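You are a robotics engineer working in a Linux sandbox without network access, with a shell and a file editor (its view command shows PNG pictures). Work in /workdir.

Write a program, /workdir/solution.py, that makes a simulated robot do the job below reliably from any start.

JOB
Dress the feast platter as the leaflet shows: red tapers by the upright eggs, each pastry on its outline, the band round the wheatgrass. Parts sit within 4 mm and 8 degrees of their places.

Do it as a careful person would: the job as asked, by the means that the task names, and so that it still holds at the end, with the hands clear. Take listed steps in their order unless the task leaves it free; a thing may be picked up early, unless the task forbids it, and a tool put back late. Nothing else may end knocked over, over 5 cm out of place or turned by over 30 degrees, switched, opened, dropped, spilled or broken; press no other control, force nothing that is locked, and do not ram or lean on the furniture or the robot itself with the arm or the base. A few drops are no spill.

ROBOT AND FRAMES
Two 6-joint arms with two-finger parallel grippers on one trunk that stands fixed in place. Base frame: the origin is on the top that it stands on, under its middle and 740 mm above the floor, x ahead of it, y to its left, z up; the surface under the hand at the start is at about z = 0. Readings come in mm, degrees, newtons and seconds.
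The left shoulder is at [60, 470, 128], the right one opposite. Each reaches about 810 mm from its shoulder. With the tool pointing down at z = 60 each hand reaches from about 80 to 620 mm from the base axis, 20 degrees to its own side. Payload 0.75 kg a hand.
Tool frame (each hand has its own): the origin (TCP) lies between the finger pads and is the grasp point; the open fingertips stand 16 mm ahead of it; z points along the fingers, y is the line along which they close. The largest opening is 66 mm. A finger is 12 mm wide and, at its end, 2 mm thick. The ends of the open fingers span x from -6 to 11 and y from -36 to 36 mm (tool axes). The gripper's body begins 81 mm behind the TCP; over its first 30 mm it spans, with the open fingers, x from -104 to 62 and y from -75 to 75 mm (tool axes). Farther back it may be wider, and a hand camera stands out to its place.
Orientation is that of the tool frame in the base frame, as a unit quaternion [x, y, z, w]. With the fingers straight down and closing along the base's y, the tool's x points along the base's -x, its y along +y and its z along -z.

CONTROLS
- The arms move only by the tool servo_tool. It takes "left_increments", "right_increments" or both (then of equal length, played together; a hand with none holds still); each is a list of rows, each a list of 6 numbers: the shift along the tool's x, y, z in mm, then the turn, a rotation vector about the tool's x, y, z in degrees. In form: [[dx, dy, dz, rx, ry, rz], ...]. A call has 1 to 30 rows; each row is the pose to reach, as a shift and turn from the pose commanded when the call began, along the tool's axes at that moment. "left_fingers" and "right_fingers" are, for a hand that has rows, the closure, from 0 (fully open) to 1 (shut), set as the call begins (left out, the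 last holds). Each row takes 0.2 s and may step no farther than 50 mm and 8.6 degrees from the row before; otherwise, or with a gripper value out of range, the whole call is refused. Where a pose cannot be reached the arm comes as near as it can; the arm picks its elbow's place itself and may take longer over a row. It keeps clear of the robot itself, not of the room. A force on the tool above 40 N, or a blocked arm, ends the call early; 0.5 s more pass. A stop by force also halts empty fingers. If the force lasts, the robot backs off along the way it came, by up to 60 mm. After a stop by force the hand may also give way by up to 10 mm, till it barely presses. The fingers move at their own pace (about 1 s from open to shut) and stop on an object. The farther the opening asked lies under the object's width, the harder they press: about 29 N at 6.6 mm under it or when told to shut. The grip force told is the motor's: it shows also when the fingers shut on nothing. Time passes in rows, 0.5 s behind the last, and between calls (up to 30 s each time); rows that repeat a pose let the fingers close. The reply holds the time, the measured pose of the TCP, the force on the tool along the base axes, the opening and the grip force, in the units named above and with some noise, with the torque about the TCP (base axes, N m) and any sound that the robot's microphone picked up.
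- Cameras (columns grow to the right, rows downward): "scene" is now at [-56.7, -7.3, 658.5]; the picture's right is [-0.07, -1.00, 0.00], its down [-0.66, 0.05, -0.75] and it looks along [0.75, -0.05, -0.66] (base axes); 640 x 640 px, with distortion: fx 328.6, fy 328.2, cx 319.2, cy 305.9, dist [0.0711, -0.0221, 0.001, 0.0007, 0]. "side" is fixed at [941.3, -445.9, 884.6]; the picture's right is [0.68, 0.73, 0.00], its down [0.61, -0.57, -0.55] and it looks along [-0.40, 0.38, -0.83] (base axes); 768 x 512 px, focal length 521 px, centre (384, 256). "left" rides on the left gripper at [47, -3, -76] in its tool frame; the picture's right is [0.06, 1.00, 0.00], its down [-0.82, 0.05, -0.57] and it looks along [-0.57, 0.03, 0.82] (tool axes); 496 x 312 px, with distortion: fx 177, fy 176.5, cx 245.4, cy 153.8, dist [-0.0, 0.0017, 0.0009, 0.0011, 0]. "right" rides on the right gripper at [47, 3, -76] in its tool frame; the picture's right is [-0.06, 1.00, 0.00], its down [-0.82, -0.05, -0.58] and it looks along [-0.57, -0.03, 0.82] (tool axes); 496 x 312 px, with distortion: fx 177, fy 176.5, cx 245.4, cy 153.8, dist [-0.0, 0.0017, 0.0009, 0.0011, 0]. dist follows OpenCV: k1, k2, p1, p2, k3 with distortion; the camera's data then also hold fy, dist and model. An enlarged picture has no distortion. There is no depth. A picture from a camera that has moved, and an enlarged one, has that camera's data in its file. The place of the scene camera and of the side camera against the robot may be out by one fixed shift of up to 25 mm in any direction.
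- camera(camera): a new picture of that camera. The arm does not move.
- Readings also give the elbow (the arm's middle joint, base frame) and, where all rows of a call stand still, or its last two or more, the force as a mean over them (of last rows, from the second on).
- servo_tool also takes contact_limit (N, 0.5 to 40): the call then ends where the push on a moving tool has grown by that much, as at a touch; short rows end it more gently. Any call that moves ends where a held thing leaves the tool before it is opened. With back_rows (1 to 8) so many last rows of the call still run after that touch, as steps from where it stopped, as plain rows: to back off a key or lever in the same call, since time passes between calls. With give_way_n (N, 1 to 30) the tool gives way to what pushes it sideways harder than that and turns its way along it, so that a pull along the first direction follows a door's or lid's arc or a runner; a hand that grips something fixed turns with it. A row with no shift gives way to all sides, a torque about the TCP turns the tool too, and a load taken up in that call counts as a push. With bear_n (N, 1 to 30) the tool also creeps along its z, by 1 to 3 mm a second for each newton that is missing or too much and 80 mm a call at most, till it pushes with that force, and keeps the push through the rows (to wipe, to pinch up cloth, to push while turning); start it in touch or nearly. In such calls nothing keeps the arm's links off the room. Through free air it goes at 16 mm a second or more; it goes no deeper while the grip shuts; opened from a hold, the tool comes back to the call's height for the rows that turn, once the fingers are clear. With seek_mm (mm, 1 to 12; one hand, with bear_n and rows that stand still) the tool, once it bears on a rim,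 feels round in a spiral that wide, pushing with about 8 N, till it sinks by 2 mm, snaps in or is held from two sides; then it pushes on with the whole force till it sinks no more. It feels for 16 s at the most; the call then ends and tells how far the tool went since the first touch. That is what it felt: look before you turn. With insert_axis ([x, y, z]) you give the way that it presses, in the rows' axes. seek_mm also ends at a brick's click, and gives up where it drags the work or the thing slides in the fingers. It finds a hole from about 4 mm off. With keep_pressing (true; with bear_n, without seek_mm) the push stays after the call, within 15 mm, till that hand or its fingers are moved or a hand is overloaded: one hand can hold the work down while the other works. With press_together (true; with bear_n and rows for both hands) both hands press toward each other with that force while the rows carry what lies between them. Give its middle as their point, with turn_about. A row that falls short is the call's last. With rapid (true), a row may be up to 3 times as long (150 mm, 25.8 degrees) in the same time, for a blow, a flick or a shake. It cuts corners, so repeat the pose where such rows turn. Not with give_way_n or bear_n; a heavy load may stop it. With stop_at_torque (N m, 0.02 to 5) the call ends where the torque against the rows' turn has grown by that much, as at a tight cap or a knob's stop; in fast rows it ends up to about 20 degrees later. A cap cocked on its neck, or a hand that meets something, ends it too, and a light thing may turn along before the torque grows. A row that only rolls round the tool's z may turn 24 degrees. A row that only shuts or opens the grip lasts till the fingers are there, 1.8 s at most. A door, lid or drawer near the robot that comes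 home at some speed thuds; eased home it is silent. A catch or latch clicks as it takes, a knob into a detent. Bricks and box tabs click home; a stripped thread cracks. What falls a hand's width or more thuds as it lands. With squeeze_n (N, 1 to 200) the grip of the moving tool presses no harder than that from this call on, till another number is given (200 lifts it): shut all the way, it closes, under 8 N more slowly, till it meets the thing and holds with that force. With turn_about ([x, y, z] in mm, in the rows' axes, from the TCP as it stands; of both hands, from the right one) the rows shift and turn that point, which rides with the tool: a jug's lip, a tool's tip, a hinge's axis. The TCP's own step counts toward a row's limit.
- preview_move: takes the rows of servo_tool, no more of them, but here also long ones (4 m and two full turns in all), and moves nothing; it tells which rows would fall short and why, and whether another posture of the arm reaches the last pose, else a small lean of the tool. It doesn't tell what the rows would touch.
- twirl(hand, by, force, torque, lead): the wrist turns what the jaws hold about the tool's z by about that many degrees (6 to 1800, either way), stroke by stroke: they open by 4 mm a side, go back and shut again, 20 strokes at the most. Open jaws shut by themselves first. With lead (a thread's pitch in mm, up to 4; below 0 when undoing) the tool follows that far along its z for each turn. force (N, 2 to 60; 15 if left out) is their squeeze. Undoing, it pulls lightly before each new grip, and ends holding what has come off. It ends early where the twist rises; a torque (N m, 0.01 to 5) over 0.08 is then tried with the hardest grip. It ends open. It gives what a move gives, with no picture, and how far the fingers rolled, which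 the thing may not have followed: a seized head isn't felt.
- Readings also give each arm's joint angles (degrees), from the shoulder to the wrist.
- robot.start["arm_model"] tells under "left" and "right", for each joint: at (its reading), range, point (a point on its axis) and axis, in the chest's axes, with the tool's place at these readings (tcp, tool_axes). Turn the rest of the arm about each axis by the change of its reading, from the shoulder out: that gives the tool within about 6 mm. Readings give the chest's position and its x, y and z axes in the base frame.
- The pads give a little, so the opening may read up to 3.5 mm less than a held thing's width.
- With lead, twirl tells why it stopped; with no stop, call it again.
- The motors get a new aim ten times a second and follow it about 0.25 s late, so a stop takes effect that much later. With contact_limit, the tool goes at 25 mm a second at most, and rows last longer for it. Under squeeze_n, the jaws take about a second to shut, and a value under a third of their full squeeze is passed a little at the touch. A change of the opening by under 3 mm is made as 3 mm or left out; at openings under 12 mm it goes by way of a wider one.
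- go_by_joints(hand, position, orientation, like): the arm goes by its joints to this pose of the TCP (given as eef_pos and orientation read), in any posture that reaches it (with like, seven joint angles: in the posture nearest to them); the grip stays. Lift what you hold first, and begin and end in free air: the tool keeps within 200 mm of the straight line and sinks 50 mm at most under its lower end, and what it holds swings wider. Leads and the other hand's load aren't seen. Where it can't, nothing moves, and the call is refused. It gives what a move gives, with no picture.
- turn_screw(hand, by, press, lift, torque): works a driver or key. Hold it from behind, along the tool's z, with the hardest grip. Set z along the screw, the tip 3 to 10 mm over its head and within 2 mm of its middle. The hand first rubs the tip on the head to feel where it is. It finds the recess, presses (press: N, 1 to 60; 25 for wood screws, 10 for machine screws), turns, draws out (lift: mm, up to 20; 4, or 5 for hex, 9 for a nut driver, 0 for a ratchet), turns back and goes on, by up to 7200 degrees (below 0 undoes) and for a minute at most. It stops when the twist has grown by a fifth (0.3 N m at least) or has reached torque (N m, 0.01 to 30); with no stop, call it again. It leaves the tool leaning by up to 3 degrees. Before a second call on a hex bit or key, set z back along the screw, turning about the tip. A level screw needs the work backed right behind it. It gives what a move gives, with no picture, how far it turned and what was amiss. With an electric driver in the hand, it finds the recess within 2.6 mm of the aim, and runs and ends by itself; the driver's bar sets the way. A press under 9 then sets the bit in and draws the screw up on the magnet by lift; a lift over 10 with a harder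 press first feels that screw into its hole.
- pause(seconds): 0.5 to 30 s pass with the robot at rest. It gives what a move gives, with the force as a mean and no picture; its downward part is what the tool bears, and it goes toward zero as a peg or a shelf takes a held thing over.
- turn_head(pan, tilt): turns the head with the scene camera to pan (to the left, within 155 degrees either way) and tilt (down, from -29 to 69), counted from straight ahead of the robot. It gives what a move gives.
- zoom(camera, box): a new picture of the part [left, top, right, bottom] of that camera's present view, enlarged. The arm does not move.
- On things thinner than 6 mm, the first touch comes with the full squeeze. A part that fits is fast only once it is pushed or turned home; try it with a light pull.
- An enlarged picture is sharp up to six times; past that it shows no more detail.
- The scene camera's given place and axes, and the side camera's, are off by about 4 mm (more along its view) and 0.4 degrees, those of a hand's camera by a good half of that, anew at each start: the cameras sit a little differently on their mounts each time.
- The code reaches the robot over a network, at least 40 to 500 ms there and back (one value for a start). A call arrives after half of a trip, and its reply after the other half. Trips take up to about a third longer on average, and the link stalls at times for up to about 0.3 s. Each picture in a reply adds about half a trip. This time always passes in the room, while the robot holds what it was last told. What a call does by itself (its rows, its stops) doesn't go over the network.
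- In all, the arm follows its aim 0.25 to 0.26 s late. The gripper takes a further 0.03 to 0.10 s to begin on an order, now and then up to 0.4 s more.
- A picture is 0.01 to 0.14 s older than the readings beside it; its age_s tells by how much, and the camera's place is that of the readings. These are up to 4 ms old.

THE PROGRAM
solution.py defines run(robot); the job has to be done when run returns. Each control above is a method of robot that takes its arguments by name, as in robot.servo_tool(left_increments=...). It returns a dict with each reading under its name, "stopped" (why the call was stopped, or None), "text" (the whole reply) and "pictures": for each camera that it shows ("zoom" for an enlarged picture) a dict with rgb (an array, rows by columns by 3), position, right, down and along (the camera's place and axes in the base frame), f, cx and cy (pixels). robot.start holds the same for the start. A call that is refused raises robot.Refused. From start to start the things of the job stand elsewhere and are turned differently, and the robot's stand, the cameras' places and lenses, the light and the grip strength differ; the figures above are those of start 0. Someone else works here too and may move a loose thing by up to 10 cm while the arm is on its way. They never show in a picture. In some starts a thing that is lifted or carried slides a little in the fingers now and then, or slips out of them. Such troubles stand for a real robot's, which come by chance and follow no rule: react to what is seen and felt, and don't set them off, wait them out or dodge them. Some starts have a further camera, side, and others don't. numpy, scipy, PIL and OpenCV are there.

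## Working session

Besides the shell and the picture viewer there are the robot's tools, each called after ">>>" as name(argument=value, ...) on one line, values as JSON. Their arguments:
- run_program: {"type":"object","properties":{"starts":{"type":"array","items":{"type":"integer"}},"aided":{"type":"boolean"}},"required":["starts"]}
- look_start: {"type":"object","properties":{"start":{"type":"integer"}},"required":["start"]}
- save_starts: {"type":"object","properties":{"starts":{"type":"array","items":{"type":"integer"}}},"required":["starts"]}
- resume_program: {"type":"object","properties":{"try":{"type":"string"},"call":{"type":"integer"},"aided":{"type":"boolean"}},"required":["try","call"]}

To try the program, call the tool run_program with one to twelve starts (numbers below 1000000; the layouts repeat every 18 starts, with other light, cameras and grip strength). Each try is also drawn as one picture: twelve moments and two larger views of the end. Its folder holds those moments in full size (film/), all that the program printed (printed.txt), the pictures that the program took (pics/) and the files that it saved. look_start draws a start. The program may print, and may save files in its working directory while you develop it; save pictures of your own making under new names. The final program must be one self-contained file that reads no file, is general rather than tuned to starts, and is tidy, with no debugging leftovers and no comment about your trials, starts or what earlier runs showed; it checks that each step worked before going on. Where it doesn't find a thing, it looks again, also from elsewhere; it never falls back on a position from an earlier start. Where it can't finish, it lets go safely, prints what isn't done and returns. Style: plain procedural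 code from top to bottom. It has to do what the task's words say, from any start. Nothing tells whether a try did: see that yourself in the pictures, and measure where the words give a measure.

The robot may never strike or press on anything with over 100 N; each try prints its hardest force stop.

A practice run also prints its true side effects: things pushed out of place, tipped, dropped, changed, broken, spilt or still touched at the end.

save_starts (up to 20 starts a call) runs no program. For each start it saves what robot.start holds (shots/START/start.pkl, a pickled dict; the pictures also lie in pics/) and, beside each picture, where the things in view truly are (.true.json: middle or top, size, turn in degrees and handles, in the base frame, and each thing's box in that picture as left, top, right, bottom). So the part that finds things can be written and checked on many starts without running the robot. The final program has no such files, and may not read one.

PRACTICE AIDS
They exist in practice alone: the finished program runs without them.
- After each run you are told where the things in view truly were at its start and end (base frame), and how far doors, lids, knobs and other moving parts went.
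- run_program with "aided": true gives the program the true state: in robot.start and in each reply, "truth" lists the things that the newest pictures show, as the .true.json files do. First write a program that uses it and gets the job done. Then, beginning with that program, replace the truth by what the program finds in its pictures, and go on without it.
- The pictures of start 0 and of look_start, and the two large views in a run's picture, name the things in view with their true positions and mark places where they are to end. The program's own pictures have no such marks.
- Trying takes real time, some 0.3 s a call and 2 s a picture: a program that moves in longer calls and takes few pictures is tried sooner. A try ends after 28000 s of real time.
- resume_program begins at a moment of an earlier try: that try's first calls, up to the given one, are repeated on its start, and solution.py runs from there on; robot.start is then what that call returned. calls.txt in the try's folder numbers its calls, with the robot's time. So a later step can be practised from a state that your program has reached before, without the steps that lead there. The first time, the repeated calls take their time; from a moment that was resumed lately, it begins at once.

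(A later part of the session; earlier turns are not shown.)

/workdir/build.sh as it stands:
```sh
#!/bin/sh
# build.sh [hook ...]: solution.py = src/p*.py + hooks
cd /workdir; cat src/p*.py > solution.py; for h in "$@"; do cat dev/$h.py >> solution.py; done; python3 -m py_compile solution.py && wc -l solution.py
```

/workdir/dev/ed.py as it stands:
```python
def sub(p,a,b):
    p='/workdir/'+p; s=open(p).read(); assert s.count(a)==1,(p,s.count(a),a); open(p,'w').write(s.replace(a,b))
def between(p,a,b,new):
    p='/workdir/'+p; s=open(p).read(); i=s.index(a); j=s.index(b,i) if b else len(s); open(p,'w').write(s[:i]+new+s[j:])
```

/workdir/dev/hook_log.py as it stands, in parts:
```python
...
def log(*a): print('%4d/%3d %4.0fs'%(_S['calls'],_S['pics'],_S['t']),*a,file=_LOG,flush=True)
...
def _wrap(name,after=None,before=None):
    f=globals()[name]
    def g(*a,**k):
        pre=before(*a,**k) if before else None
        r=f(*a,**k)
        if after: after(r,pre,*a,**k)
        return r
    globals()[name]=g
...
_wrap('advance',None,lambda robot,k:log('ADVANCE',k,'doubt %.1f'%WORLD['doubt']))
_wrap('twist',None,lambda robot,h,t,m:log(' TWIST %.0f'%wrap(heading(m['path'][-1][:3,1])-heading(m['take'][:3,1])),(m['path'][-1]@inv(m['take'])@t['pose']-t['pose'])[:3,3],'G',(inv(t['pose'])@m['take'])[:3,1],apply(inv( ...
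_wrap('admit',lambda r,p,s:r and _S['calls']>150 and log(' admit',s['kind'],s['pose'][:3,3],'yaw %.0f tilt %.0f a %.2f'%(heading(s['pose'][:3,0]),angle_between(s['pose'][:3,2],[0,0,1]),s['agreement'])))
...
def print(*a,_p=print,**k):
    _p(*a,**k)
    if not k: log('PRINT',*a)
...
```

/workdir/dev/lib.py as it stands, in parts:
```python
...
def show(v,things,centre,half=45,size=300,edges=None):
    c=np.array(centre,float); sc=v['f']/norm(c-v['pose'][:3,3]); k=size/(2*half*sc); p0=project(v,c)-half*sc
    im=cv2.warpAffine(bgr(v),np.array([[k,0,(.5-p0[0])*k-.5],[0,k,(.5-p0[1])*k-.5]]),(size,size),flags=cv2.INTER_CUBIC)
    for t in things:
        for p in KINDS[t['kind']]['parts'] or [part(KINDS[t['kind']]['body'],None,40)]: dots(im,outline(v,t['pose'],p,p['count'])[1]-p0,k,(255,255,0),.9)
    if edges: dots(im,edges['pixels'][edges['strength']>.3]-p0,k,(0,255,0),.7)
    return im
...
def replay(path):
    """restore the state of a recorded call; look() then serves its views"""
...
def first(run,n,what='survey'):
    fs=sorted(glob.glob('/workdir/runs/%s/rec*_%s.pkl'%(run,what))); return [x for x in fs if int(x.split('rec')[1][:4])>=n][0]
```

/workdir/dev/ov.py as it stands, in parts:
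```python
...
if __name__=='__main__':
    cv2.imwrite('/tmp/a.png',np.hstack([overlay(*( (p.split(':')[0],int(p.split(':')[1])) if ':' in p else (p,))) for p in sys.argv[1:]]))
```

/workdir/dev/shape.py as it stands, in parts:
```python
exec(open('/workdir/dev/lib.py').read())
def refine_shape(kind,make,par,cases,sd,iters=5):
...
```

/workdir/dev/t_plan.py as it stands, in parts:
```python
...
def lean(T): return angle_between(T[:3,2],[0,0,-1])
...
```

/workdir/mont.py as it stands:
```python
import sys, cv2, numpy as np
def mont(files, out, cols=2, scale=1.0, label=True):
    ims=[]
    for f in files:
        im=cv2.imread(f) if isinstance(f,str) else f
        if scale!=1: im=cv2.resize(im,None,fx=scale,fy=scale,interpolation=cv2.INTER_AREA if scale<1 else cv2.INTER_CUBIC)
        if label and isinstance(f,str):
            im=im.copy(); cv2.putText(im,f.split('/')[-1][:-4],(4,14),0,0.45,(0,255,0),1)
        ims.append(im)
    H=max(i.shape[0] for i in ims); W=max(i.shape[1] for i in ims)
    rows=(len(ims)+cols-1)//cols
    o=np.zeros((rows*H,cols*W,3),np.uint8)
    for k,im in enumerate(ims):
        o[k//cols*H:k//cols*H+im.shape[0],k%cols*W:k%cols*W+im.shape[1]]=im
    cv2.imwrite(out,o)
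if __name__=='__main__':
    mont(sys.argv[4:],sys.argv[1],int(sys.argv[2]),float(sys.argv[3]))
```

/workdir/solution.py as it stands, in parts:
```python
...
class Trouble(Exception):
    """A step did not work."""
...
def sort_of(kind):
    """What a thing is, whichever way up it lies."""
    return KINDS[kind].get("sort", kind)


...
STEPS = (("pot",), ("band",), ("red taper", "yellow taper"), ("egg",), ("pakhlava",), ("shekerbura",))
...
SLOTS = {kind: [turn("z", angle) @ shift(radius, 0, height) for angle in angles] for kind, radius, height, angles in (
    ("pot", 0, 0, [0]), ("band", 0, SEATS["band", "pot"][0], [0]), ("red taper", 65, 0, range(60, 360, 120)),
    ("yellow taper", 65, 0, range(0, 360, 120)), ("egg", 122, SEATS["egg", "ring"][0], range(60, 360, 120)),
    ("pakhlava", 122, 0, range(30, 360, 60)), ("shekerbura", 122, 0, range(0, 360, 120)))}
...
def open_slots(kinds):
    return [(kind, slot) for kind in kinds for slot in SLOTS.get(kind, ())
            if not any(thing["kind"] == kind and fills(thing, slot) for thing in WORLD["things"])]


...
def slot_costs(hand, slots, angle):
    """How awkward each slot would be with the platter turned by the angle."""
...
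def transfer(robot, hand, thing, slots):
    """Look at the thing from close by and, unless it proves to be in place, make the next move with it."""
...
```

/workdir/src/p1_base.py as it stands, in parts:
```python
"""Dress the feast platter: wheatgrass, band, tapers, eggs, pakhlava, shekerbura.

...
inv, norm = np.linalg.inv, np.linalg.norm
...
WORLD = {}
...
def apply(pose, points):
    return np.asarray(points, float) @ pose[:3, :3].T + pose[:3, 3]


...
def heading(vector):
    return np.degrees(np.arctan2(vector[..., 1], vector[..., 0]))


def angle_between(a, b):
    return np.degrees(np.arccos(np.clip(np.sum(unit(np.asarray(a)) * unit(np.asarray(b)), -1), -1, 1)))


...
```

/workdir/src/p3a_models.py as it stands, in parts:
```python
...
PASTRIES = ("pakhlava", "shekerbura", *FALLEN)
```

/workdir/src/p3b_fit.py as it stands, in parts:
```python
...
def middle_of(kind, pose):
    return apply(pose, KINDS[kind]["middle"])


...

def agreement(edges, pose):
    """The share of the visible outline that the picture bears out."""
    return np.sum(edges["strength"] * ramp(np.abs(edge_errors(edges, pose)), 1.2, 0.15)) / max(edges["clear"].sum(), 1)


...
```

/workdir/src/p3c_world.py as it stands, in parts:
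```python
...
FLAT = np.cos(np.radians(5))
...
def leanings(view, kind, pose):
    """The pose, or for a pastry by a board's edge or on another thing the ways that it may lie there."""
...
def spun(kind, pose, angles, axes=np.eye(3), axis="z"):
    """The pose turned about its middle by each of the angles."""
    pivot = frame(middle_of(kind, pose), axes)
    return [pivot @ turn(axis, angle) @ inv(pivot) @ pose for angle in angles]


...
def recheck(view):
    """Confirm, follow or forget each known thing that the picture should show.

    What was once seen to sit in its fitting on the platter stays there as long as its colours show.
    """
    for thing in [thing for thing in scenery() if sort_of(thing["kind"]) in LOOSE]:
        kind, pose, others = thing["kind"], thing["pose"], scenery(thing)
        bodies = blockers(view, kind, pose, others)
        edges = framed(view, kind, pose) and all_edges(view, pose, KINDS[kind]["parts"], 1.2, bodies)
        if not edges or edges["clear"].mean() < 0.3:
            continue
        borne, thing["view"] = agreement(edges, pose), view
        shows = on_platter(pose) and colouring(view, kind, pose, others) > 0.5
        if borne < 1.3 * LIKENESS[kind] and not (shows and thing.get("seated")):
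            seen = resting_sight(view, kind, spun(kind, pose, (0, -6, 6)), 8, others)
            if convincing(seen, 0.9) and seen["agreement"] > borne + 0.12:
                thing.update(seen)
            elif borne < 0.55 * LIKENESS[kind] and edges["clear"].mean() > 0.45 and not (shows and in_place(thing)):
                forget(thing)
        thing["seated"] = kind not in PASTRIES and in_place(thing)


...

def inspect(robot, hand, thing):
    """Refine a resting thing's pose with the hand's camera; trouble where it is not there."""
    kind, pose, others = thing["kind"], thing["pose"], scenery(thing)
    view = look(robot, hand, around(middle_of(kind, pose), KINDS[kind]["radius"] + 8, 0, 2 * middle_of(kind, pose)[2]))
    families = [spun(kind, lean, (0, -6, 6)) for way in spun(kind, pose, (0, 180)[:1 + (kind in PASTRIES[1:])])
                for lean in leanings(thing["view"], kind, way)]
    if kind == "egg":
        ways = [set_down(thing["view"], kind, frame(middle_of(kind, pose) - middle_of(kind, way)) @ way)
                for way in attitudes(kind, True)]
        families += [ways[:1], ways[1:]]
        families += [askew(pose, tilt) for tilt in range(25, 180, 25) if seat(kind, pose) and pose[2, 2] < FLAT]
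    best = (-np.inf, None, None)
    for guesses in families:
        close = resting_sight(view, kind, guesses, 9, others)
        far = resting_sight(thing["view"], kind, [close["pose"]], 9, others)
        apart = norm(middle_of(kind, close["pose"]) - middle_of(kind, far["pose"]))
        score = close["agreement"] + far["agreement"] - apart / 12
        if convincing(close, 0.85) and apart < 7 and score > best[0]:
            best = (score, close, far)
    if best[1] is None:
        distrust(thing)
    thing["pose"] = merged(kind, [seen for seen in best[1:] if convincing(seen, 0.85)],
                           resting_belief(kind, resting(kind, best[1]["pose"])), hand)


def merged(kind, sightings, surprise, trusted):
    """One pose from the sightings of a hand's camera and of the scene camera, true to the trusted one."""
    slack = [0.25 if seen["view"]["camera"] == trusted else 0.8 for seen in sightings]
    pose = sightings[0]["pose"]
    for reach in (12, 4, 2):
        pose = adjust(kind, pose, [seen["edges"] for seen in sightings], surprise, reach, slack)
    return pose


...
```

```bash
cd /workdir && cat > /tmp/t.py <<'EOF'
exec(open('/workdir/dev/lib.py').read())
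rows=[]
keep=resting_sight
for d in ['023_start100','023_start10','022_start100','022_start154']:
    r=replay(first(d,0,'inspect')); t=r['args'][1]; v0=t['view']; print(d,'survey',t['pose'][:3,3],heading(t['pose'][:3,0]).round(),angle_between(t['pose'][:3,2],[0,0,1]).round())
    S=[]
    def resting_sight(*a):
        s=keep(*a); S.append(s); return s
    inspect(None,'left',t)
    for c,f in zip(S[::2],S[1::2]):
        if c['agreement']>.36: print('   ',c['pose'][:3,3],'yaw %.0f tilt %.0f'%(heading(c['pose'][:3,0]),angle_between(c['pose'][:3,2],[0,0,1])),'close %.2f far %.2f apart %.1f'%(c['agreement'],f['agreement'],norm(middle_of('shekerbura',c['pose'])-middle_of('shekerbura',f['pose']))))
    m=middle_of(t['kind'],t['pose'])
    rows.append(np.hstack([show(r['views'][0],[],m,50,300),show(r['views'][0],[t],m,50,300),show(v0,[],m,50,300),show(v0,[t],m,50,300)]))
cv2.imwrite('/tmp/a.png',np.vstack(rows))
EOF
python3 /tmp/t.py
```

```text
023_start100 survey [690.  213.1  11.3] 148.0 26.0
    [702.  213.8   3.8] yaw -21 tilt 14 close 0.46 far 0.40 apart 1.7
    [697.8 218.7   6.4] yaw -20 tilt 17 close 0.45 far 0.47 apart 5.8
    [696.  223.    8.8] yaw -27 tilt 25 close 0.43 far 0.34 apart 7.1
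023_start10 survey [690.5 207.7  11.4] 148.0 26.0
    [706.8 207.8   3.6] yaw -23 tilt 8 close 0.39 far 0.43 apart 3.5
    [698.5 213.3   6.5] yaw -22 tilt 18 close 0.42 far 0.44 apart 7.8
    [695.5 218.4  10.3] yaw -43 tilt 27 close 0.41 far 0.40 apart 2.2
022_start100 survey [690.  213.1  11.3] 148.0 26.0
    [700.  215.5   4.9] yaw 157 tilt 9 close 0.42 far 0.34 apart 5.1
    [693.5 213.2   9.7] yaw 153 tilt 16 close 0.37 far 0.45 apart 0.9
    [687.  212.4  15.1] yaw 147 tilt 27 close 0.52 far 0.56 apart 2.4
    [700.2 212.7   4. ] yaw -39 tilt 11 close 0.38 far 0.31 apart 6.0
    [696.3 211.1   6.7] yaw -35 tilt 20 close 0.46 far 0.43 apart 3.4
    [692.6 214.8  10.5] yaw -33 tilt 27 close 0.41 far 0.46 apart 8.8
022_start154 survey [692.4 213.1  11.2] 147.0 27.0
    [701.9 216.2   4.3] yaw 161 tilt 19 close 0.58 far 0.64 apart 2.9
    [696.5 218.2   9.6] yaw 146 tilt 25 close 0.47 far 0.52 apart 4.7
    [690.7 216.6  14.5] yaw 138 tilt 30 close 0.39 far 0.51 apart 4.2
    [701.1 218.7   6.8] yaw -26 tilt 20 close 0.36 far 0.38 apart 4.3
    [699.4 229.   11. ] yaw -49 tilt 29 close 0.44 far 0.35 apart 8.4
```

View /tmp/a.png

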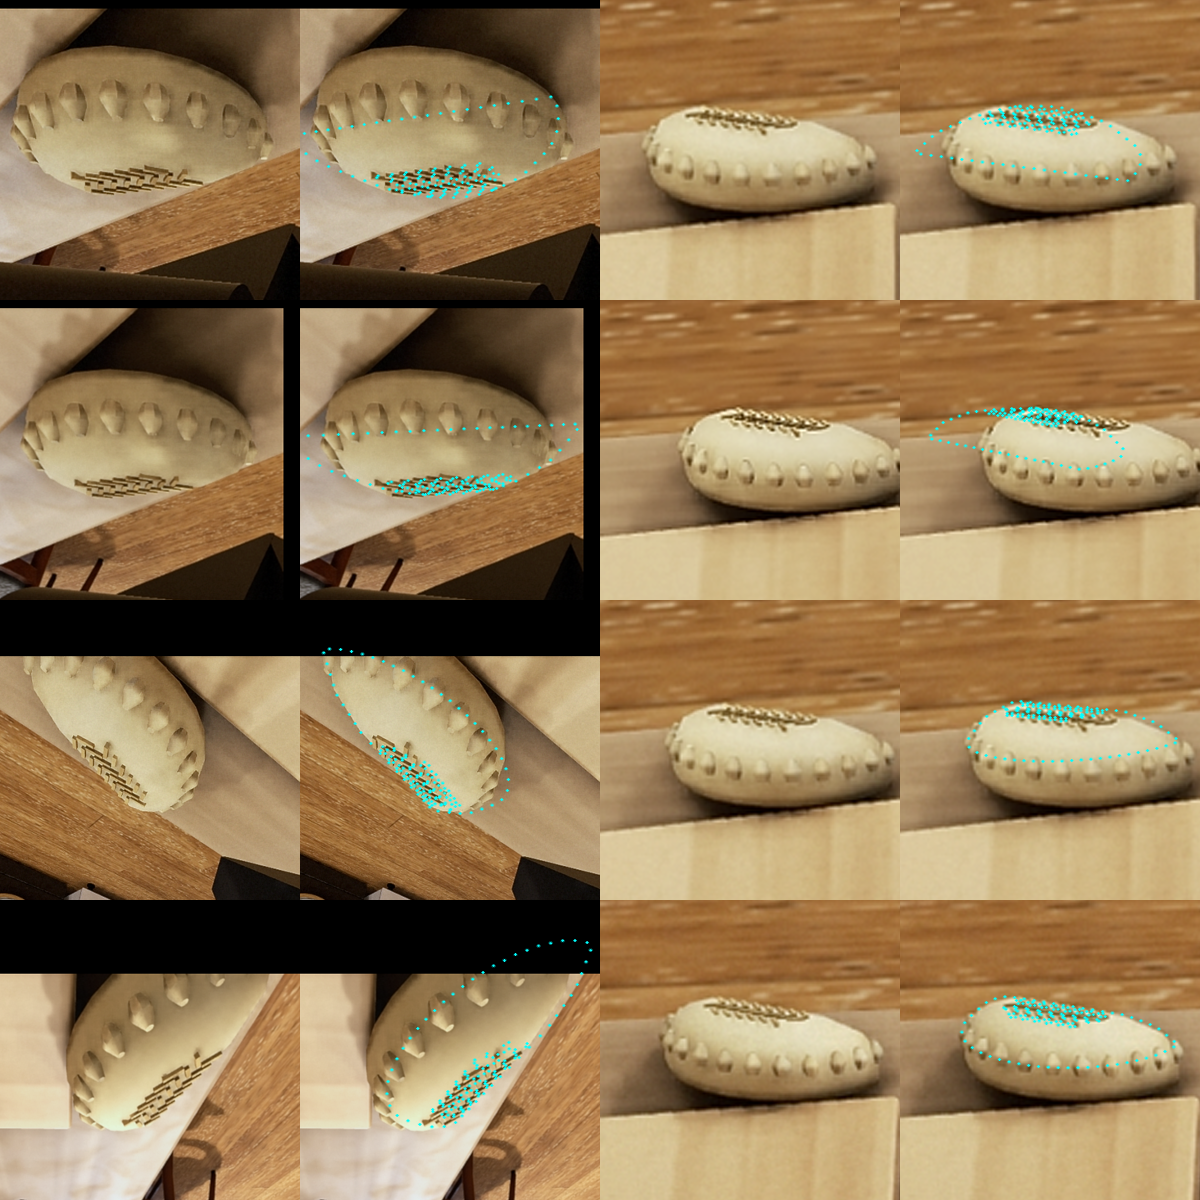

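```bash
cd /workdir && cat > /tmp/t.py <<'EOF'
exec(open('/workdir/dev/lib.py').read())
import inspect as _i
src=open('/workdir/src/p3c_world.py').read(); src=src[src.index('def inspect'):src.index('def merged')]
old='families = [spun(kind, lean, (0, -6, 6)) for way in spun(kind, pose, (0, 180)[:1 + (kind in PASTRIES[1:])])'
assert old in src
V={'A':src.replace('(0, -6, 6))','sorted(range(-24,25,4),key=abs), lean[:3,:3])'),
   'B':src.replace('(0, 180)[:1 + (kind in PASTRIES[1:])]','(0,-18,18,180)')}
for d in sorted(glob.glob('runs/02[23]_*'))[int(sys.argv[1])::2]:
    out=[]
    for k,s in V.items():
        exec(s)
        r=replay(first(d[5:],0,'inspect')); t=r['args'][1]; t0=time.time()
        try: inspect(None,'left',t)
        except Trouble: out.append('none'); continue
        out.append('%s %s y%.0f t%.0f %.0fs'%(k,apply(inv(WORLD['boards'][0]),t['pose'][:3,3]),heading(t['pose'][:3,0]),angle_between(t['pose'][:3,2],[0,0,1]),time.time()-t0))
    print(d[5:].ljust(13),' | '.join(out),flush=True)
EOF
python3 /tmp/t.py 0 > /tmp/o0 2>&1 & python3 /tmp/t.py 1 > /tmp/o1 2>&1; wait; cat /tmp/o0 /tmp/o1
```

```text
022_start100  A [157.3 -75.3   9.6] y156 t27 1s | B [160.1 -74.3   7.2] y162 t26 2s
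022_start136  A [157.  -74.3   9.7] y157 t27 1s | B [154.4 -74.8  12.4] y150 t27 2s
022_start172  A [161.3 -74.3   5.8] y161 t24 1s | B [160.9 -73.7   6.1] y160 t26 2s
022_start208  A [164.5 -73.2   3.8] y161 t22 1s | B [160.6 -73.4   6.4] y163 t27 2s
022_start64   A [162.  -74.    5.3] y163 t23 1s | B [161.5 -73.4   5.8] y163 t24 2s
023_start10   A [161.7 -74.3   5.5] y161 t25 1s | B [160.9 -73.3   6.4] y161 t27 2s
023_start118  A [163.7 -75.2   3.8] y-20 t17 1s | B [160.5 -72.8   6.1] y163 t27 2s
023_start28   A [159.3 -74.7   7. ] y151 t26 1s | B [155.  -74.9  10.1] y160 t28 2s
023_start64   A [166.1 -68.9   3.9] y-19 t20 1s | B [158.4 -74.6   8.2] y-16 t24 2s
022_start118  A [156.7 -77.1   9.9] y156 t24 1s | B [153.5 -74.7  12.6] y149 t28 2s
022_start154  A [162.2 -74.3   5.3] y161 t22 1s | B [161.4 -73.3   6.3] y162 t24 2s
022_start190  A [159.1 -74.4   8.2] y162 t26 1s | B [157.3 -75.7  10.2] y161 t26 2s
022_start226  A [161.5 -74.    4.7] y162 t24 1s | B [160.6 -73.3   5.8] y162 t26 2s
022_start82   A [162.6 -74.1   4.9] y163 t22 1s | B [162.7 -74.4   4.7] y163 t22 2s
023_start100  A [162.6 -66.9   7.8] y-30 t24 1s | B [160.8 -73.4   6.5] y162 t27 2s
023_start136  A [163.7 -71.6   5.5] y-25 t22 1s | B [161.  -72.8   6.7] y161 t28 2s
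023_start46   A [164.  -72.5   4.1] y-20 t21 1s | B [160.3 -73.6   6.4] y162 t27 2s
023_start82   A [161.8 -73.8   5.2] y161 t24 1s | B [158.3 -74.8   7.7] y163 t25 2s
```

```bash
cd /workdir && cat > /tmp/e.py <<'EOF'
import sys; sys.path.insert(0,'/workdir/dev')
from ed import *
sub('src/p3c_world.py','''    families = [spun(kind, lean, (0, -6, 6)) for way in spun(kind, pose, (0, 180)[:1 + (kind in PASTRIES[1:])])
                for lean in leanings(thing["view"], kind, way)]
''','''    yaws = [0, -18, 18] if kind in PASTRIES and pose[2, 2] < FLAT else [0]
    yaws += [yaw + 180 for yaw in yaws if kind in PASTRIES[1:]]
    families = [spun(kind, lean, (0, -6, 6))
                for way in spun(kind, pose, yaws) for lean in leanings(thing["view"], kind, way)]
''')
EOF
python3 /tmp/e.py && cat > dev/hook_far.py <<'EOF'

_F=dict(n=0)
_take_stock=take_stock
def take_stock(robot):
    _take_stock(robot); WORLD['abandoned']=list(STEPS[:5])
_wrap('twist',lambda *a:_F.update(n=_F['n']+1))
def advance(robot,kinds):
    moons=[t for t in WORLD['things'] if sort_of(t['kind'])=='shekerbura']
    far=[t for t in moons if t['pose'][0,3]>640]
    log('ADVANCE',[(t['pose'][:3,3],round(heading(t['pose'][:3,0])),round(angle_between(t['pose'][:3,2],[0,0,1]))) for t in far or moons])
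    if not far: raise Trouble('not found')
    t=far[0]; n=_F['n']; transfer(robot,'left',t,[SLOTS['shekerbura'][int(np.argmin(slot_costs('left',open_slots(['shekerbura']),0)))]])
    if _F['n']==n: log('PRINT DONE twists',n); WORLD['abandoned']=list(STEPS)
EOF
cat >> dev/hook_log.py <<'EOF'
def print(*a,_p=print,**k):
    _p(*[str(x)[:200] for x in a],**k)
EOF
./build.sh hook_log hook_far && python3 -c "import ast;ast.parse(open('solution.py').read())"
```

```text
2336 solution.py
```

>>> run_program(starts=[10,28,46,64,100,118,136], aided=true)

```text
start 10: the program ran to its end; ended at 278 s after 133 calls; force stops 0; side effects: none; picture: runs/024_start10/film.png
truly, at the start (base frame, mm): copper feast platter middle [499.0, -35.0, 13.0], turned 90.0 degrees; wheatgrass pot middle [498.0, -441.0, 59.0], turned 138.0 degrees; red band middle [515.0, -305.0, 19.0], turned 90.0 degrees; red taper middle [385.0, -435.0, 55.0], turned 90.0 degrees; red taper middle [385.0, -285.0, 55.0], turned 90.0 degrees; red taper middle [438.0, -360.0, 55.0], turned 90.0 degrees; yellow taper middle [385.0, -360.0, 55.0], turned 90.0 degrees; yellow taper middle [438.0, -435.0, 55.0], turned 90.0 degrees; yellow taper middle [438.0, -285.0, 55.0], turned 90.0 degrees; feast egg middle [688.0, -388.0, 27.0], turned 177.0 degrees; feast egg middle [600.0, -360.0, 39.0], turned 90.0 degrees; feast egg middle [600.0, -282.0, 39.0], turned 90.0 degrees; saffron pakhlava middle [417.0, 202.0, 24.0], turned 33.0 degrees; saffron pakhlava middle [428.0, 273.0, 24.0], turned -177.0 degrees; saffron pakhlava middle [424.0, 348.0, 24.0], turned -177.0 degrees; saffron pakhlava middle [528.0, 203.0, 24.0], turned -177.0 degrees
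truly, at the end (base frame, mm): copper feast platter middle [499.0, -35.0, 13.0], turned 90.0 degrees; wheatgrass pot middle [498.0, -441.0, 59.0], turned 138.0 degrees; red band middle [515.0, -305.0, 19.0], turned 90.0 degrees; red taper middle [385.0, -435.0, 55.0], turned 90.0 degrees; red taper middle [385.0, -285.0, 55.0], turned 90.0 degrees; red taper middle [438.0, -360.0, 55.0], turned 90.0 degrees; yellow taper middle [385.0, -360.0, 55.0], turned 90.0 degrees; yellow taper middle [438.0, -435.0, 55.0], turned 90.0 degrees; yellow taper middle [438.0, -285.0, 55.0], turned 90.0 degrees; feast egg middle [688.0, -388.0, 27.0], turned 177.0 degrees; feast egg middle [600.0, -360.0, 39.0], turned 90.0 degrees; feast egg middle [600.0, -282.0, 39.0], turned 90.0 degrees; saffron pakhlava middle [417.0, 202.0, 24.0], turned 33.0 degrees; saffron pakhlava middle [428.0, 273.0, 24.0], turned -177.0 degrees; saffron pakhlava middle [424.0, 348.0, 24.0], turned -177.0 degrees; saffron pakhlava middle [528.0, 203.0, 24.0], turned -177.0 degrees
Not done: one pot is not in its place; one red taper is not in its place; one red taper is not in its place; one red taper is not in its place; one yellow taper is not in its place; one yellow taper i

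start 28: the program ran to its end; ended at 295 s after 215 calls; force stops 0; side effects: none; picture: runs/024_start28/film.png
truly, at the start (base frame, mm): copper feast platter middle [499.0, -35.0, 13.0], turned 89.0 degrees; wheatgrass pot middle [498.0, -441.0, 59.0], turned 138.0 degrees; red band middle [515.0, -305.0, 19.0], turned 90.0 degrees; red taper middle [385.0, -435.0, 55.0], turned 90.0 degrees; red taper middle [385.0, -285.0, 55.0], turned 90.0 degrees; red taper middle [438.0, -360.0, 55.0], turned 90.0 degrees; yellow taper middle [385.0, -360.0, 55.0], turned 90.0 degrees; yellow taper middle [438.0, -435.0, 55.0], turned 90.0 degrees; yellow taper middle [438.0, -285.0, 55.0], turned 90.0 degrees; feast egg middle [688.0, -388.0, 27.0], turned 177.0 degrees; feast egg middle [600.0, -360.0, 39.0], turned 90.0 degrees; feast egg middle [600.0, -282.0, 39.0], turned 90.0 degrees; saffron pakhlava middle [417.0, 202.0, 24.0], turned 33.0 degrees; saffron pakhlava middle [428.0, 273.0, 24.0], turned -177.0 degrees; saffron pakhlava middle [424.0, 348.0, 24.0], turned -177.0 degrees; saffron pakhlava middle [528.0, 203.0, 24.0], turned -177.0 degrees
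truly, at the end (base frame, mm): copper feast platter middle [499.0, -35.0, 13.0], turned 89.0 degrees; wheatgrass pot middle [498.0, -441.0, 59.0], turned 138.0 degrees; red band middle [515.0, -305.0, 19.0], turned 90.0 degrees; red taper middle [385.0, -435.0, 55.0], turned 90.0 degrees; red taper middle [385.0, -285.0, 55.0], turned 90.0 degrees; red taper middle [438.0, -360.0, 55.0], turned 90.0 degrees; yellow taper middle [385.0, -360.0, 55.0], turned 90.0 degrees; yellow taper middle [438.0, -435.0, 55.0], turned 90.0 degrees; yellow taper middle [438.0, -285.0, 55.0], turned 90.0 degrees; feast egg middle [688.0, -388.0, 27.0], turned 177.0 degrees; feast egg middle [600.0, -360.0, 39.0], turned 90.0 degrees; feast egg middle [600.0, -282.0, 39.0], turned 90.0 degrees; saffron pakhlava middle [417.0, 202.0, 24.0], turned 33.0 degrees; saffron pakhlava middle [428.0, 273.0, 24.0], turned -177.0 degrees; saffron pakhlava middle [424.0, 348.0, 24.0], turned -177.0 degrees; saffron pakhlava middle [528.0, 203.0, 24.0], turned -177.0 degrees
Trouble: the shekerbura slipped out
Trouble: not found
Trouble: not found
Trouble: not found
Trouble: not found
Trouble: not found
Trouble: not found
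Trouble: not found
Not done: one pot is not in its place; one red taper is not in its place; one red taper is not in its place; one red taper is not in its place; one yellow taper is not in its place; one yellow taper i

start 46: the program ran to its end; ended at 299 s after 135 calls; force stops 0; side effects: none; picture: runs/024_start46/film.png
truly, at the start (base frame, mm): copper feast platter middle [499.0, -35.0, 13.0], turned 89.0 degrees; wheatgrass pot middle [498.0, -441.0, 59.0], turned 138.0 degrees; red band middle [515.0, -305.0, 19.0], turned 90.0 degrees; red taper middle [385.0, -435.0, 55.0], turned 90.0 degrees; red taper middle [385.0, -285.0, 55.0], turned 90.0 degrees; red taper middle [438.0, -360.0, 55.0], turned 90.0 degrees; yellow taper middle [385.0, -360.0, 55.0], turned 90.0 degrees; yellow taper middle [438.0, -435.0, 55.0], turned 90.0 degrees; yellow taper middle [438.0, -285.0, 55.0], turned 90.0 degrees; feast egg middle [688.0, -388.0, 27.0], turned 177.0 degrees; feast egg middle [600.0, -360.0, 39.0], turned 90.0 degrees; feast egg middle [600.0, -282.0, 39.0], turned 90.0 degrees; saffron pakhlava middle [417.0, 202.0, 24.0], turned 33.0 degrees; saffron pakhlava middle [428.0, 273.0, 24.0], turned -177.0 degrees; saffron pakhlava middle [424.0, 348.0, 24.0], turned -177.0 degrees; saffron pakhlava middle [528.0, 203.0, 24.0], turned -177.0 degrees
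truly, at the end (base frame, mm): copper feast platter middle [499.0, -35.0, 13.0], turned 89.0 degrees; wheatgrass pot middle [498.0, -441.0, 59.0], turned 138.0 degrees; red band middle [515.0, -305.0, 19.0], turned 90.0 degrees; red taper middle [385.0, -435.0, 55.0], turned 90.0 degrees; red taper middle [385.0, -285.0, 55.0], turned 90.0 degrees; red taper middle [438.0, -360.0, 55.0], turned 90.0 degrees; yellow taper middle [385.0, -360.0, 55.0], turned 90.0 degrees; yellow taper middle [438.0, -435.0, 55.0], turned 90.0 degrees; yellow taper middle [438.0, -285.0, 55.0], turned 90.0 degrees; feast egg middle [688.0, -388.0, 27.0], turned 177.0 degrees; feast egg middle [600.0, -360.0, 39.0], turned 90.0 degrees; feast egg middle [600.0, -282.0, 39.0], turned 90.0 degrees; saffron pakhlava middle [416.0, 202.0, 24.0], turned 33.0 degrees; saffron pakhlava middle [427.0, 273.0, 24.0], turned -177.0 degrees; saffron pakhlava middle [423.0, 348.0, 24.0], turned -177.0 degrees; saffron pakhlava middle [527.0, 203.0, 24.0], turned -177.0 degrees
Not done: one pot is not in its place; one red taper is not in its place; one red taper is not in its place; one red taper is not in its place; one yellow taper is not in its place; one yellow taper i

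start 64: the program ran to its end; ended at 249 s after 136 calls; force stops 0; side effects: none; picture: runs/024_start64/film.png
truly, at the start (base frame, mm): copper feast platter middle [499.0, -35.0, 13.0], turned 89.0 degrees; wheatgrass pot middle [498.0, -441.0, 59.0], turned 138.0 degrees; red band middle [515.0, -305.0, 19.0], turned 90.0 degrees; red taper middle [385.0, -435.0, 55.0], turned 90.0 degrees; red taper middle [385.0, -285.0, 55.0], turned 90.0 degrees; red taper middle [438.0, -360.0, 55.0], turned 90.0 degrees; yellow taper middle [385.0, -360.0, 55.0], turned 90.0 degrees; yellow taper middle [438.0, -435.0, 55.0], turned 90.0 degrees; yellow taper middle [438.0, -285.0, 55.0], turned 90.0 degrees; feast egg middle [688.0, -388.0, 27.0], turned 177.0 degrees; feast egg middle [600.0, -360.0, 39.0], turned 90.0 degrees; feast egg middle [600.0, -282.0, 39.0], turned 90.0 degrees; saffron pakhlava middle [417.0, 202.0, 24.0], turned 33.0 degrees; saffron pakhlava middle [428.0, 273.0, 24.0], turned -177.0 degrees; saffron pakhlava middle [424.0, 348.0, 24.0], turned -177.0 degrees; saffron pakhlava middle [528.0, 203.0, 24.0], turned -177.0 degrees
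truly, at the end (base frame, mm): copper feast platter middle [499.0, -35.0, 13.0], turned 89.0 degrees; wheatgrass pot middle [498.0, -441.0, 59.0], turned 138.0 degrees; red band middle [515.0, -305.0, 19.0], turned 90.0 degrees; red taper middle [385.0, -435.0, 55.0], turned 90.0 degrees; red taper middle [385.0, -285.0, 55.0], turned 90.0 degrees; red taper middle [438.0, -360.0, 55.0], turned 90.0 degrees; yellow taper middle [385.0, -360.0, 55.0], turned 90.0 degrees; yellow taper middle [438.0, -435.0, 55.0], turned 90.0 degrees; yellow taper middle [438.0, -285.0, 55.0], turned 90.0 degrees; feast egg middle [688.0, -388.0, 27.0], turned 177.0 degrees; feast egg middle [600.0, -360.0, 39.0], turned 90.0 degrees; feast egg middle [600.0, -282.0, 39.0], turned 90.0 degrees; saffron pakhlava middle [416.0, 202.0, 24.0], turned 33.0 degrees; saffron pakhlava middle [427.0, 273.0, 24.0], turned -177.0 degrees; saffron pakhlava middle [423.0, 348.0, 24.0], turned -177.0 degrees; saffron pakhlava middle [527.0, 203.0, 24.0], turned -177.0 degrees
Not done: one pot is not in its place; one red taper is not in its place; one red taper is not in its place; one red taper is not in its place; one yellow taper is not in its place; one yellow taper i

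start 100: the program ran to its end; ended at 255 s after 143 calls; force stops 0; side effects: none; picture: runs/024_start100/film.png
truly, at the start (base frame, mm): copper feast platter middle [499.0, -35.0, 13.0], turned 89.0 degrees; wheatgrass pot middle [498.0, -441.0, 59.0], turned 138.0 degrees; red band middle [515.0, -305.0, 19.0], turned 90.0 degrees; red taper middle [385.0, -435.0, 55.0], turned 90.0 degrees; red taper middle [385.0, -285.0, 55.0], turned 90.0 degrees; red taper middle [438.0, -360.0, 55.0], turned 90.0 degrees; yellow taper middle [385.0, -360.0, 55.0], turned 90.0 degrees; yellow taper middle [438.0, -435.0, 55.0], turned 90.0 degrees; yellow taper middle [438.0, -285.0, 55.0], turned 90.0 degrees; feast egg middle [688.0, -388.0, 27.0], turned 177.0 degrees; feast egg middle [600.0, -360.0, 39.0], turned 90.0 degrees; feast egg middle [600.0, -282.0, 39.0], turned 90.0 degrees; saffron pakhlava middle [417.0, 202.0, 24.0], turned 33.0 degrees; saffron pakhlava middle [428.0, 273.0, 24.0], turned -177.0 degrees; saffron pakhlava middle [424.0, 348.0, 24.0], turned -177.0 degrees; saffron pakhlava middle [528.0, 203.0, 24.0], turned -177.0 degrees
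truly, at the end (base frame, mm): copper feast platter middle [499.0, -35.0, 13.0], turned 89.0 degrees; wheatgrass pot middle [498.0, -441.0, 59.0], turned 138.0 degrees; red band middle [515.0, -305.0, 19.0], turned 90.0 degrees; red taper middle [385.0, -435.0, 55.0], turned 90.0 degrees; red taper middle [385.0, -285.0, 55.0], turned 90.0 degrees; red taper middle [438.0, -360.0, 55.0], turned 90.0 degrees; yellow taper middle [385.0, -360.0, 55.0], turned 90.0 degrees; yellow taper middle [438.0, -435.0, 55.0], turned 90.0 degrees; yellow taper middle [438.0, -285.0, 55.0], turned 90.0 degrees; feast egg middle [688.0, -388.0, 27.0], turned 177.0 degrees; feast egg middle [600.0, -360.0, 39.0], turned 90.0 degrees; feast egg middle [600.0, -282.0, 39.0], turned 90.0 degrees; saffron pakhlava middle [416.0, 202.0, 24.0], turned 33.0 degrees; saffron pakhlava middle [427.0, 273.0, 24.0], turned -177.0 degrees; saffron pakhlava middle [423.0, 348.0, 24.0], turned -177.0 degrees; saffron pakhlava middle [527.0, 203.0, 24.0], turned -177.0 degrees
Trouble: a move was stopped: stopped in row 4 (left hand): the held thing left the tool; the commanded pose is now the measured one
Not done: one pot is not in its place; one red taper is not in its place; one red taper is not in its place; one red taper is not in its place; one yellow taper is not in its place; one yellow taper i

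start 118: the program ran to its end; ended at 287 s after 128 calls; force stops 0; side effects: none; picture: runs/024_start118/film.png
truly, at the start (base frame, mm): copper feast platter middle [499.0, -35.0, 13.0], turned 89.0 degrees; wheatgrass pot middle [498.0, -441.0, 59.0], turned 138.0 degrees; red band middle [515.0, -305.0, 19.0], turned 90.0 degrees; red taper middle [385.0, -435.0, 55.0], turned 90.0 degrees; red taper middle [385.0, -285.0, 55.0], turned 90.0 degrees; red taper middle [438.0, -360.0, 55.0], turned 90.0 degrees; yellow taper middle [385.0, -360.0, 55.0], turned 90.0 degrees; yellow taper middle [438.0, -435.0, 55.0], turned 90.0 degrees; yellow taper middle [438.0, -285.0, 55.0], turned 90.0 degrees; feast egg middle [688.0, -388.0, 27.0], turned 177.0 degrees; feast egg middle [600.0, -360.0, 39.0], turned 90.0 degrees; feast egg middle [600.0, -282.0, 39.0], turned 90.0 degrees; saffron pakhlava middle [417.0, 202.0, 24.0], turned 33.0 degrees; saffron pakhlava middle [428.0, 273.0, 24.0], turned -177.0 degrees; saffron pakhlava middle [424.0, 348.0, 24.0], turned -177.0 degrees; saffron pakhlava middle [528.0, 203.0, 24.0], turned -177.0 degrees
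truly, at the end (base frame, mm): copper feast platter middle [499.0, -35.0, 13.0], turned 89.0 degrees; wheatgrass pot middle [498.0, -441.0, 59.0], turned 138.0 degrees; red band middle [515.0, -305.0, 19.0], turned 90.0 degrees; red taper middle [385.0, -435.0, 55.0], turned 90.0 degrees; red taper middle [385.0, -285.0, 55.0], turned 90.0 degrees; red taper middle [438.0, -360.0, 55.0], turned 90.0 degrees; yellow taper middle [385.0, -360.0, 55.0], turned 90.0 degrees; yellow taper middle [438.0, -435.0, 55.0], turned 90.0 degrees; yellow taper middle [438.0, -285.0, 55.0], turned 90.0 degrees; feast egg middle [688.0, -388.0, 27.0], turned 177.0 degrees; feast egg middle [600.0, -360.0, 39.0], turned 90.0 degrees; feast egg middle [600.0, -282.0, 39.0], turned 90.0 degrees; saffron pakhlava middle [414.0, 202.0, 24.0], turned 33.0 degrees; saffron pakhlava middle [425.0, 274.0, 24.0], turned -178.0 degrees; saffron pakhlava middle [422.0, 349.0, 24.0], turned -178.0 degrees; saffron pakhlava middle [525.0, 203.0, 24.0], turned -178.0 degrees
Not done: one pot is not in its place; one red taper is not in its place; one red taper is not in its place; one red taper is not in its place; one yellow taper is not in its place; one yellow taper i

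start 136: the program ran to its end; ended at 325 s after 164 calls; force stops 0; side effects: none; picture: runs/024_start136/film.png
truly, at the start (base frame, mm): copper feast platter middle [499.0, -35.0, 13.0], turned 89.0 degrees; wheatgrass pot middle [498.0, -441.0, 59.0], turned 138.0 degrees; red band middle [515.0, -305.0, 19.0], turned 90.0 degrees; red taper middle [385.0, -435.0, 55.0], turned 90.0 degrees; red taper middle [385.0, -285.0, 55.0], turned 90.0 degrees; red taper middle [438.0, -360.0, 55.0], turned 90.0 degrees; yellow taper middle [385.0, -360.0, 55.0], turned 90.0 degrees; yellow taper middle [438.0, -435.0, 55.0], turned 90.0 degrees; yellow taper middle [438.0, -285.0, 55.0], turned 90.0 degrees; feast egg middle [688.0, -388.0, 27.0], turned 177.0 degrees; feast egg middle [600.0, -360.0, 39.0], turned 90.0 degrees; feast egg middle [600.0, -282.0, 39.0], turned 90.0 degrees; saffron pakhlava middle [417.0, 202.0, 24.0], turned 33.0 degrees; saffron pakhlava middle [428.0, 273.0, 24.0], turned -177.0 degrees; saffron pakhlava middle [424.0, 348.0, 24.0], turned -177.0 degrees; saffron pakhlava middle [528.0, 203.0, 24.0], turned -177.0 degrees
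truly, at the end (base frame, mm): copper feast platter middle [499.0, -35.0, 13.0], turned 89.0 degrees; wheatgrass pot middle [498.0, -441.0, 59.0], turned 138.0 degrees; red band middle [515.0, -305.0, 19.0], turned 90.0 degrees; red taper middle [385.0, -435.0, 55.0], turned 90.0 degrees; red taper middle [385.0, -285.0, 55.0], turned 90.0 degrees; red taper middle [438.0, -360.0, 55.0], turned 90.0 degrees; yellow taper middle [385.0, -360.0, 55.0], turned 90.0 degrees; yellow taper middle [438.0, -435.0, 55.0], turned 90.0 degrees; yellow taper middle [438.0, -285.0, 55.0], turned 90.0 degrees; feast egg middle [688.0, -388.0, 27.0], turned 177.0 degrees; feast egg middle [600.0, -360.0, 39.0], turned 90.0 degrees; feast egg middle [600.0, -282.0, 39.0], turned 90.0 degrees; saffron pakhlava middle [416.0, 202.0, 24.0], turned 33.0 degrees; saffron pakhlava middle [427.0, 273.0, 24.0], turned -177.0 degrees; saffron pakhlava middle [423.0, 348.0, 24.0], turned -177.0 degrees; saffron pakhlava middle [527.0, 203.0, 24.0], turned -177.0 degrees
Not done: one pot is not in its place; one red taper is not in its place; one red taper is not in its place; one red taper is not in its place; one yellow taper is not in its place; one yellow taper i
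```

```bash
cd /workdir && for d in runs/024_*; do echo == $d; grep -E "TWIST|ADVANCE|PRINT|plan shek.*lean|survey.*she" $d/log.txt | grep -vE "Not done" | sed 's/array//g; s/  */ /g; s/shekerbura//' | cut -c1-170 | head -14; done
```

```text
== runs/024_start10
 65/ 39 130s ADVANCE [(([690.5, 207.7, 11.4]), 148, 26)]
 68/ 40 152s TWIST 55 [ 8.4 -1.7 -0. ] G [-0.6 -0.7 0.3] [ 0.1 4.1 20.2]  [695. 207.4 7.8] yaw 162 tilt 25 axis 27 lean 45 open 66
 86/ 46 179s ADVANCE [(([688.7, 226.2, 6.6]), -167, 25)]
 89/ 47 199s TWIST 35 [ 8.4 -1.2 0. ] G [-0.8 -0.5 0.4] [ 3.4 1.6 18.4]  [688.4 226.4 7.3] yaw -173 tilt 27 axis 37 lean 35 open 66
 109/ 53 229s ADVANCE [(([705.3, 255.1, 2.9]), -175, 4)]
 111/ 54 241s plan  [711.3 257.6 -0.1] ('lean 31 32 open 49 49 final 1', [[10.7, 5.5], [4.9, 4.9]])
 118/ 56 253s plan  [712.7 258.1 22.6] ('lean 31 32 open None 44 final 1', [[0.0, 5.3], [0.0, 0.0]])
 130/ 61 270s PRINT DONE twists 2
 133/ 62 278s survey missing {} | she 0.6/0
== runs/024_start100
 65/ 39 117s ADVANCE [(([690. , 213.1, 11.3]), 148, 26)]
 68/ 40 138s TWIST 55 [ 8.7 -1.7 0. ] G [-0.7 -0.5 0.5] [ 2.3 2. 16.4]  [690.2 210.4 10.8] yaw 161 tilt 26 axis 11 lean 46 open 66
 87/ 46 165s ADVANCE [(([703.5, 218.9, -0. ]), -141, 1)]
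 87/ 46 165s plan  [703.5 218.9 -0. ] ('lean 35 35 open 49 55 final 1', [[5.7, 1.8], [2.8, 2.8]])
 89/ 47 176s plan  [703.1 219.7 0.1] ('lean 35 35 open 49 55 final 1', [[5.1, 1.8], [2.8, 2.8]])
 102/ 47 194s PRINT Trouble: a move was stopped: stopped in row 4 (left hand): the held thing left the tool; the commanded pose is now the measured one
 116/ 55 207s ADVANCE [(([703.1, 213.4, -0. ]), -136, 1)]
 116/ 55 207s plan  [703.1 213.4 -0. ] ('lean 35 35 open 55 55 final 1', [[3.0, 2.0], [2.8, 2.8]])
 118/ 56 217s plan  [702.5 214.2 0.2] ('lean 35 35 open 55 55 final 1', [[2.5, 2.0], [2.8, 2.8]])
 128/ 58 231s plan  [699.5 211.8 15.9] ('lean 34 27 open None 55 final 1', [[0.0, 2.6], [0.0, 0.0]])
 141/ 63 248s PRINT DONE twists 1
 143/ 64 254s survey missing {} | she 1.1/0
== runs/024_start118
 65/ 39 139s ADVANCE [(([682.4, 196.5, 7.8]), 154, 22)]
 68/ 40 157s TWIST 55 [ 8.4 -1.9 0. ] G [-0.6 -0.7 0.3] [ 0.3 4.1 20.4]  [684.9 200.2 6. ] yaw 162 tilt 27 axis 27 lean 50 open 66
 83/ 46 184s ADVANCE [(([689.9, 207.6, -0. ]), 170, 1)]
 86/ 47 203s TWIST 55 [-0.8 2.4 -0. ] G [-0.7 -0.7 -0.1] [-3.5 3.9 20.6]  [689.7 208.4 -0.1] yaw 170 tilt 1 axis 35 lean 45 open 66
 102/ 53 230s ADVANCE [(([690.4, 213. , -0. ]), -124, 1)]
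 102/ 53 230s plan  [690.4 213. -0. ] ('lean 30 30 open 55 55 final 1', [[2.5, 1.4], [1.0, 1.0]])
 104/ 54 243s plan  [690.4 213.8 -0. ] ('lean 30 30 open 55 55 final 1', [[1.9, 1.4], [1.0, 1.0]])
 114/ 56 259s plan  [689.5 214.6 19.3] ('lean 30 28 open None 49 final 1', [[0.0, 1.4], [0.0, 0.0]])
 126/ 61 280s PRINT DONE twists 2
 128/ 62 286s survey missing {} | she 1.2/0
== runs/024_start136
 65/ 39 128s ADVANCE [(([682.8, 222.9, 9.6]), 153, 24)]
 68/ 40 149s TWIST 55 [ 0.1 -1.8 0. ] G [-0.6 -0.7 0.3] [ 0.1 3.7 20.4]  [686.8 224. 6.7] yaw 164 tilt 26 axis 29 lean 45 open 66
 85/ 46 177s ADVANCE [(([685.4, 211.3, 4.1]), 169, 4)]
 88/ 47 195s TWIST 55 [-0.8 2.5 0. ] G [-0.7 -0.7 -0.1] [-3.5 3.9 20.6]  [692.5 213. -0.1] yaw 170 tilt 1 axis 35 lean 45 open 66
 107/ 53 225s ADVANCE [(([691.1, 217.8, -0. ]), 180, 1)]
 110/ 54 242s TWIST 55 [-1.1 2.3 -0. ] G [-0.9 -0.5 0. ] [ 0.1 1.8 18.1]  [692.1 217.9 -0.1] yaw 179 tilt 1 axis 29 lean 45 open 66
 127/ 60 267s ADVANCE [(([691.2, 220.6, -0. ]), -146, 1)]
 127/ 60 267s plan  [691.2 220.6 -0. ] ('lean 41 41 open 55 55 final 1', [[3.6, 4.3], [3.7, 3.7]])
 129/ 61 278s plan  [691.9 221. 0.1] ('lean 41 41 open 55 55 final 1', [[3.3, 4.3], [3.7, 3.7]])
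 143/ 63 297s plan  [692.2 218.6 17.4] ('lean 40 39 open None 55 final 0', [[0.0, 1.3, 0.0, 1.0], [0.0, 0.0, 0.0, 0.0]])
 154/ 68 314s PRINT DONE twists 3
== runs/024_start28
 65/ 39 116s ADVANCE [(([677.3, 207.6, 7.7]), 162, 23)]
 68/ 40 131s TWIST 55 [ 8.5 -1.7 0. ] G [-0.6 -0.7 0.4] [ 1.2 4.3 22.3]  [680.2 208.9 5.2] yaw 160 tilt 26 axis 25 lean 45 open 66
 83/ 46 156s ADVANCE [(([696.7, 221.1, -0. ]), 174, 1)]
 86/ 47 171s TWIST 55 [-0.8 2.4 0. ] G [-0.9 -0.5 0.1] [ 0.2 1.9 20.4]  [697. 221.6 -0.2] yaw 173 tilt 2 axis 23 lean 45 open 55
 108/ 53 198s ADVANCE [(([707.8, 253.7, 0.2]), 179, 0)]
 111/ 54 211s TWIST 55 [-1.1 2.3 -0. ] G [-0.9 -0.5 0.1] [ 0.2 1.7 20.4]  [708.4 254.6 0.2] yaw 179 tilt 2 axis 29 lean 45 open 66
 127/ 60 233s ADVANCE [(([709.5, 259. , 0.2]), -157, 0)]
 127/ 60 233s plan  [709.5 259. 0.2] ('lean 41 41 open 55 49 final 1', [[3.7, 4.0], [1.2, 1.2]])
 129/ 61 242s plan  [709.6 260.3 0.1] ('lean 45 45 open 66 55 final 1', [[3.9, 2.9], [2.8, 2.8]])
 137/ 63 254s plan  [706.3 259.8 14.1] ('lean 45 46 open None 55 final 1', [[0.0, 2.2], [0.0, 0.0]])
 138/ 63 259s PRINT Trouble: the  slipped out
 152/ 71 272s ADVANCE [(([586.2, 284.7, 10.1]), -13, 0), (([608.8, 355.4, 10.2]), 93, 0), (([587.8, 181.5, 10. ]), 175, 0)]
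 152/ 71 272s PRINT Trouble: not found
 162/ 79 277s ADVANCE [(([586.2, 284.7, 10.1]), -13, 0), (([608.8, 355.4, 10.2]), 93, 0), (([587.8, 181.5, 10. ]), 175, 0)]
== runs/024_start46
 65/ 39 136s ADVANCE [(([699.1, 202. , 11.3]), 148, 26)]
 68/ 40 159s TWIST 55 [ 8.6 -1.6 -0. ] G [-0.6 -0.7 0.4] [ 1. 4.4 22.3]  [702.3 200.2 8.4] yaw 159 tilt 25 axis 24 lean 45 open 66
 86/ 46 190s ADVANCE [(([713.5, 177.7, -0. ]), 173, 1)]
 89/ 47 210s TWIST 55 [-0.9 2.4 0. ] G [-0.7 -0.7 0.1] [-3.5 3.9 20.8]  [714.1 177.9 -0.1] yaw 173 tilt 1 axis 38 lean 55 open 66
 104/ 53 239s ADVANCE [(([710.5, 188.5, -0. ]), -146, 1)]
 104/ 53 239s plan  [710.5 188.5 -0. ] ('lean 41 41 open 55 55 final 1', [[3.8, 4.2], [3.7, 3.7]])
 106/ 54 252s plan  [711.3 188.8 0. ] ('lean 41 41 open 55 55 final 1', [[3.4, 4.2], [3.7, 3.7]])
 118/ 56 270s plan  [711.6 185.7 20.8] ('lean 41 40 open None 55 final 0', [[0.0, 1.3, 0.1, 0.9], [0.0, 0.0, 0.0, 0.0]])
 130/ 61 291s PRINT DONE twists 2
== runs/024_start64
 65/ 39 117s ADVANCE [(([682.3, 215.6, 11.4]), 148, 26)]
 68/ 40 136s TWIST 55 [ 8.8 -1.6 -0. ] G [-0.6 -0.7 0.4] [ 1.1 4.6 22.2]  [682.9 213. 9.9] yaw 158 tilt 25 axis 23 lean 45 open 66
 83/ 46 160s ADVANCE [(([696. , 217.7, -0. ]), 167, 1)]
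 86/ 47 176s TWIST 55 [-0.7 2.5 -0. ] G [-0.7 -0.7 -0.1] [-3.5 3.9 20.7]  [696. 218.7 -0.1] yaw 167 tilt 1 axis 32 lean 45 open 66
 105/ 53 200s ADVANCE [(([691.8, 225.7, -0. ]), -169, 1)]
 105/ 53 200s plan  [691.8 225.7 -0. ] ('lean 55 56 open 55 55 final 0', [[6.6, 8.2, 0.0, 0.5], [3.7, 3.7, 0.0, 0.0]])
 107/ 54 210s plan  [691.9 226.7 -0.3] ('lean 55 56 open 55 55 final 0', [[7.2, 8.2, 0.0, 0.5], [3.7, 3.7, 0.0, 0.0]])
 118/ 56 224s plan  [690.9 223.6 16.6] ('lean 56 53 open None 49 final 0', [[0.0, 4.7, 0.2, 0.9], [0.0, 0.0, 0.0, 0.0]])
 131/ 61 241s PRINT DONE twists 2
```

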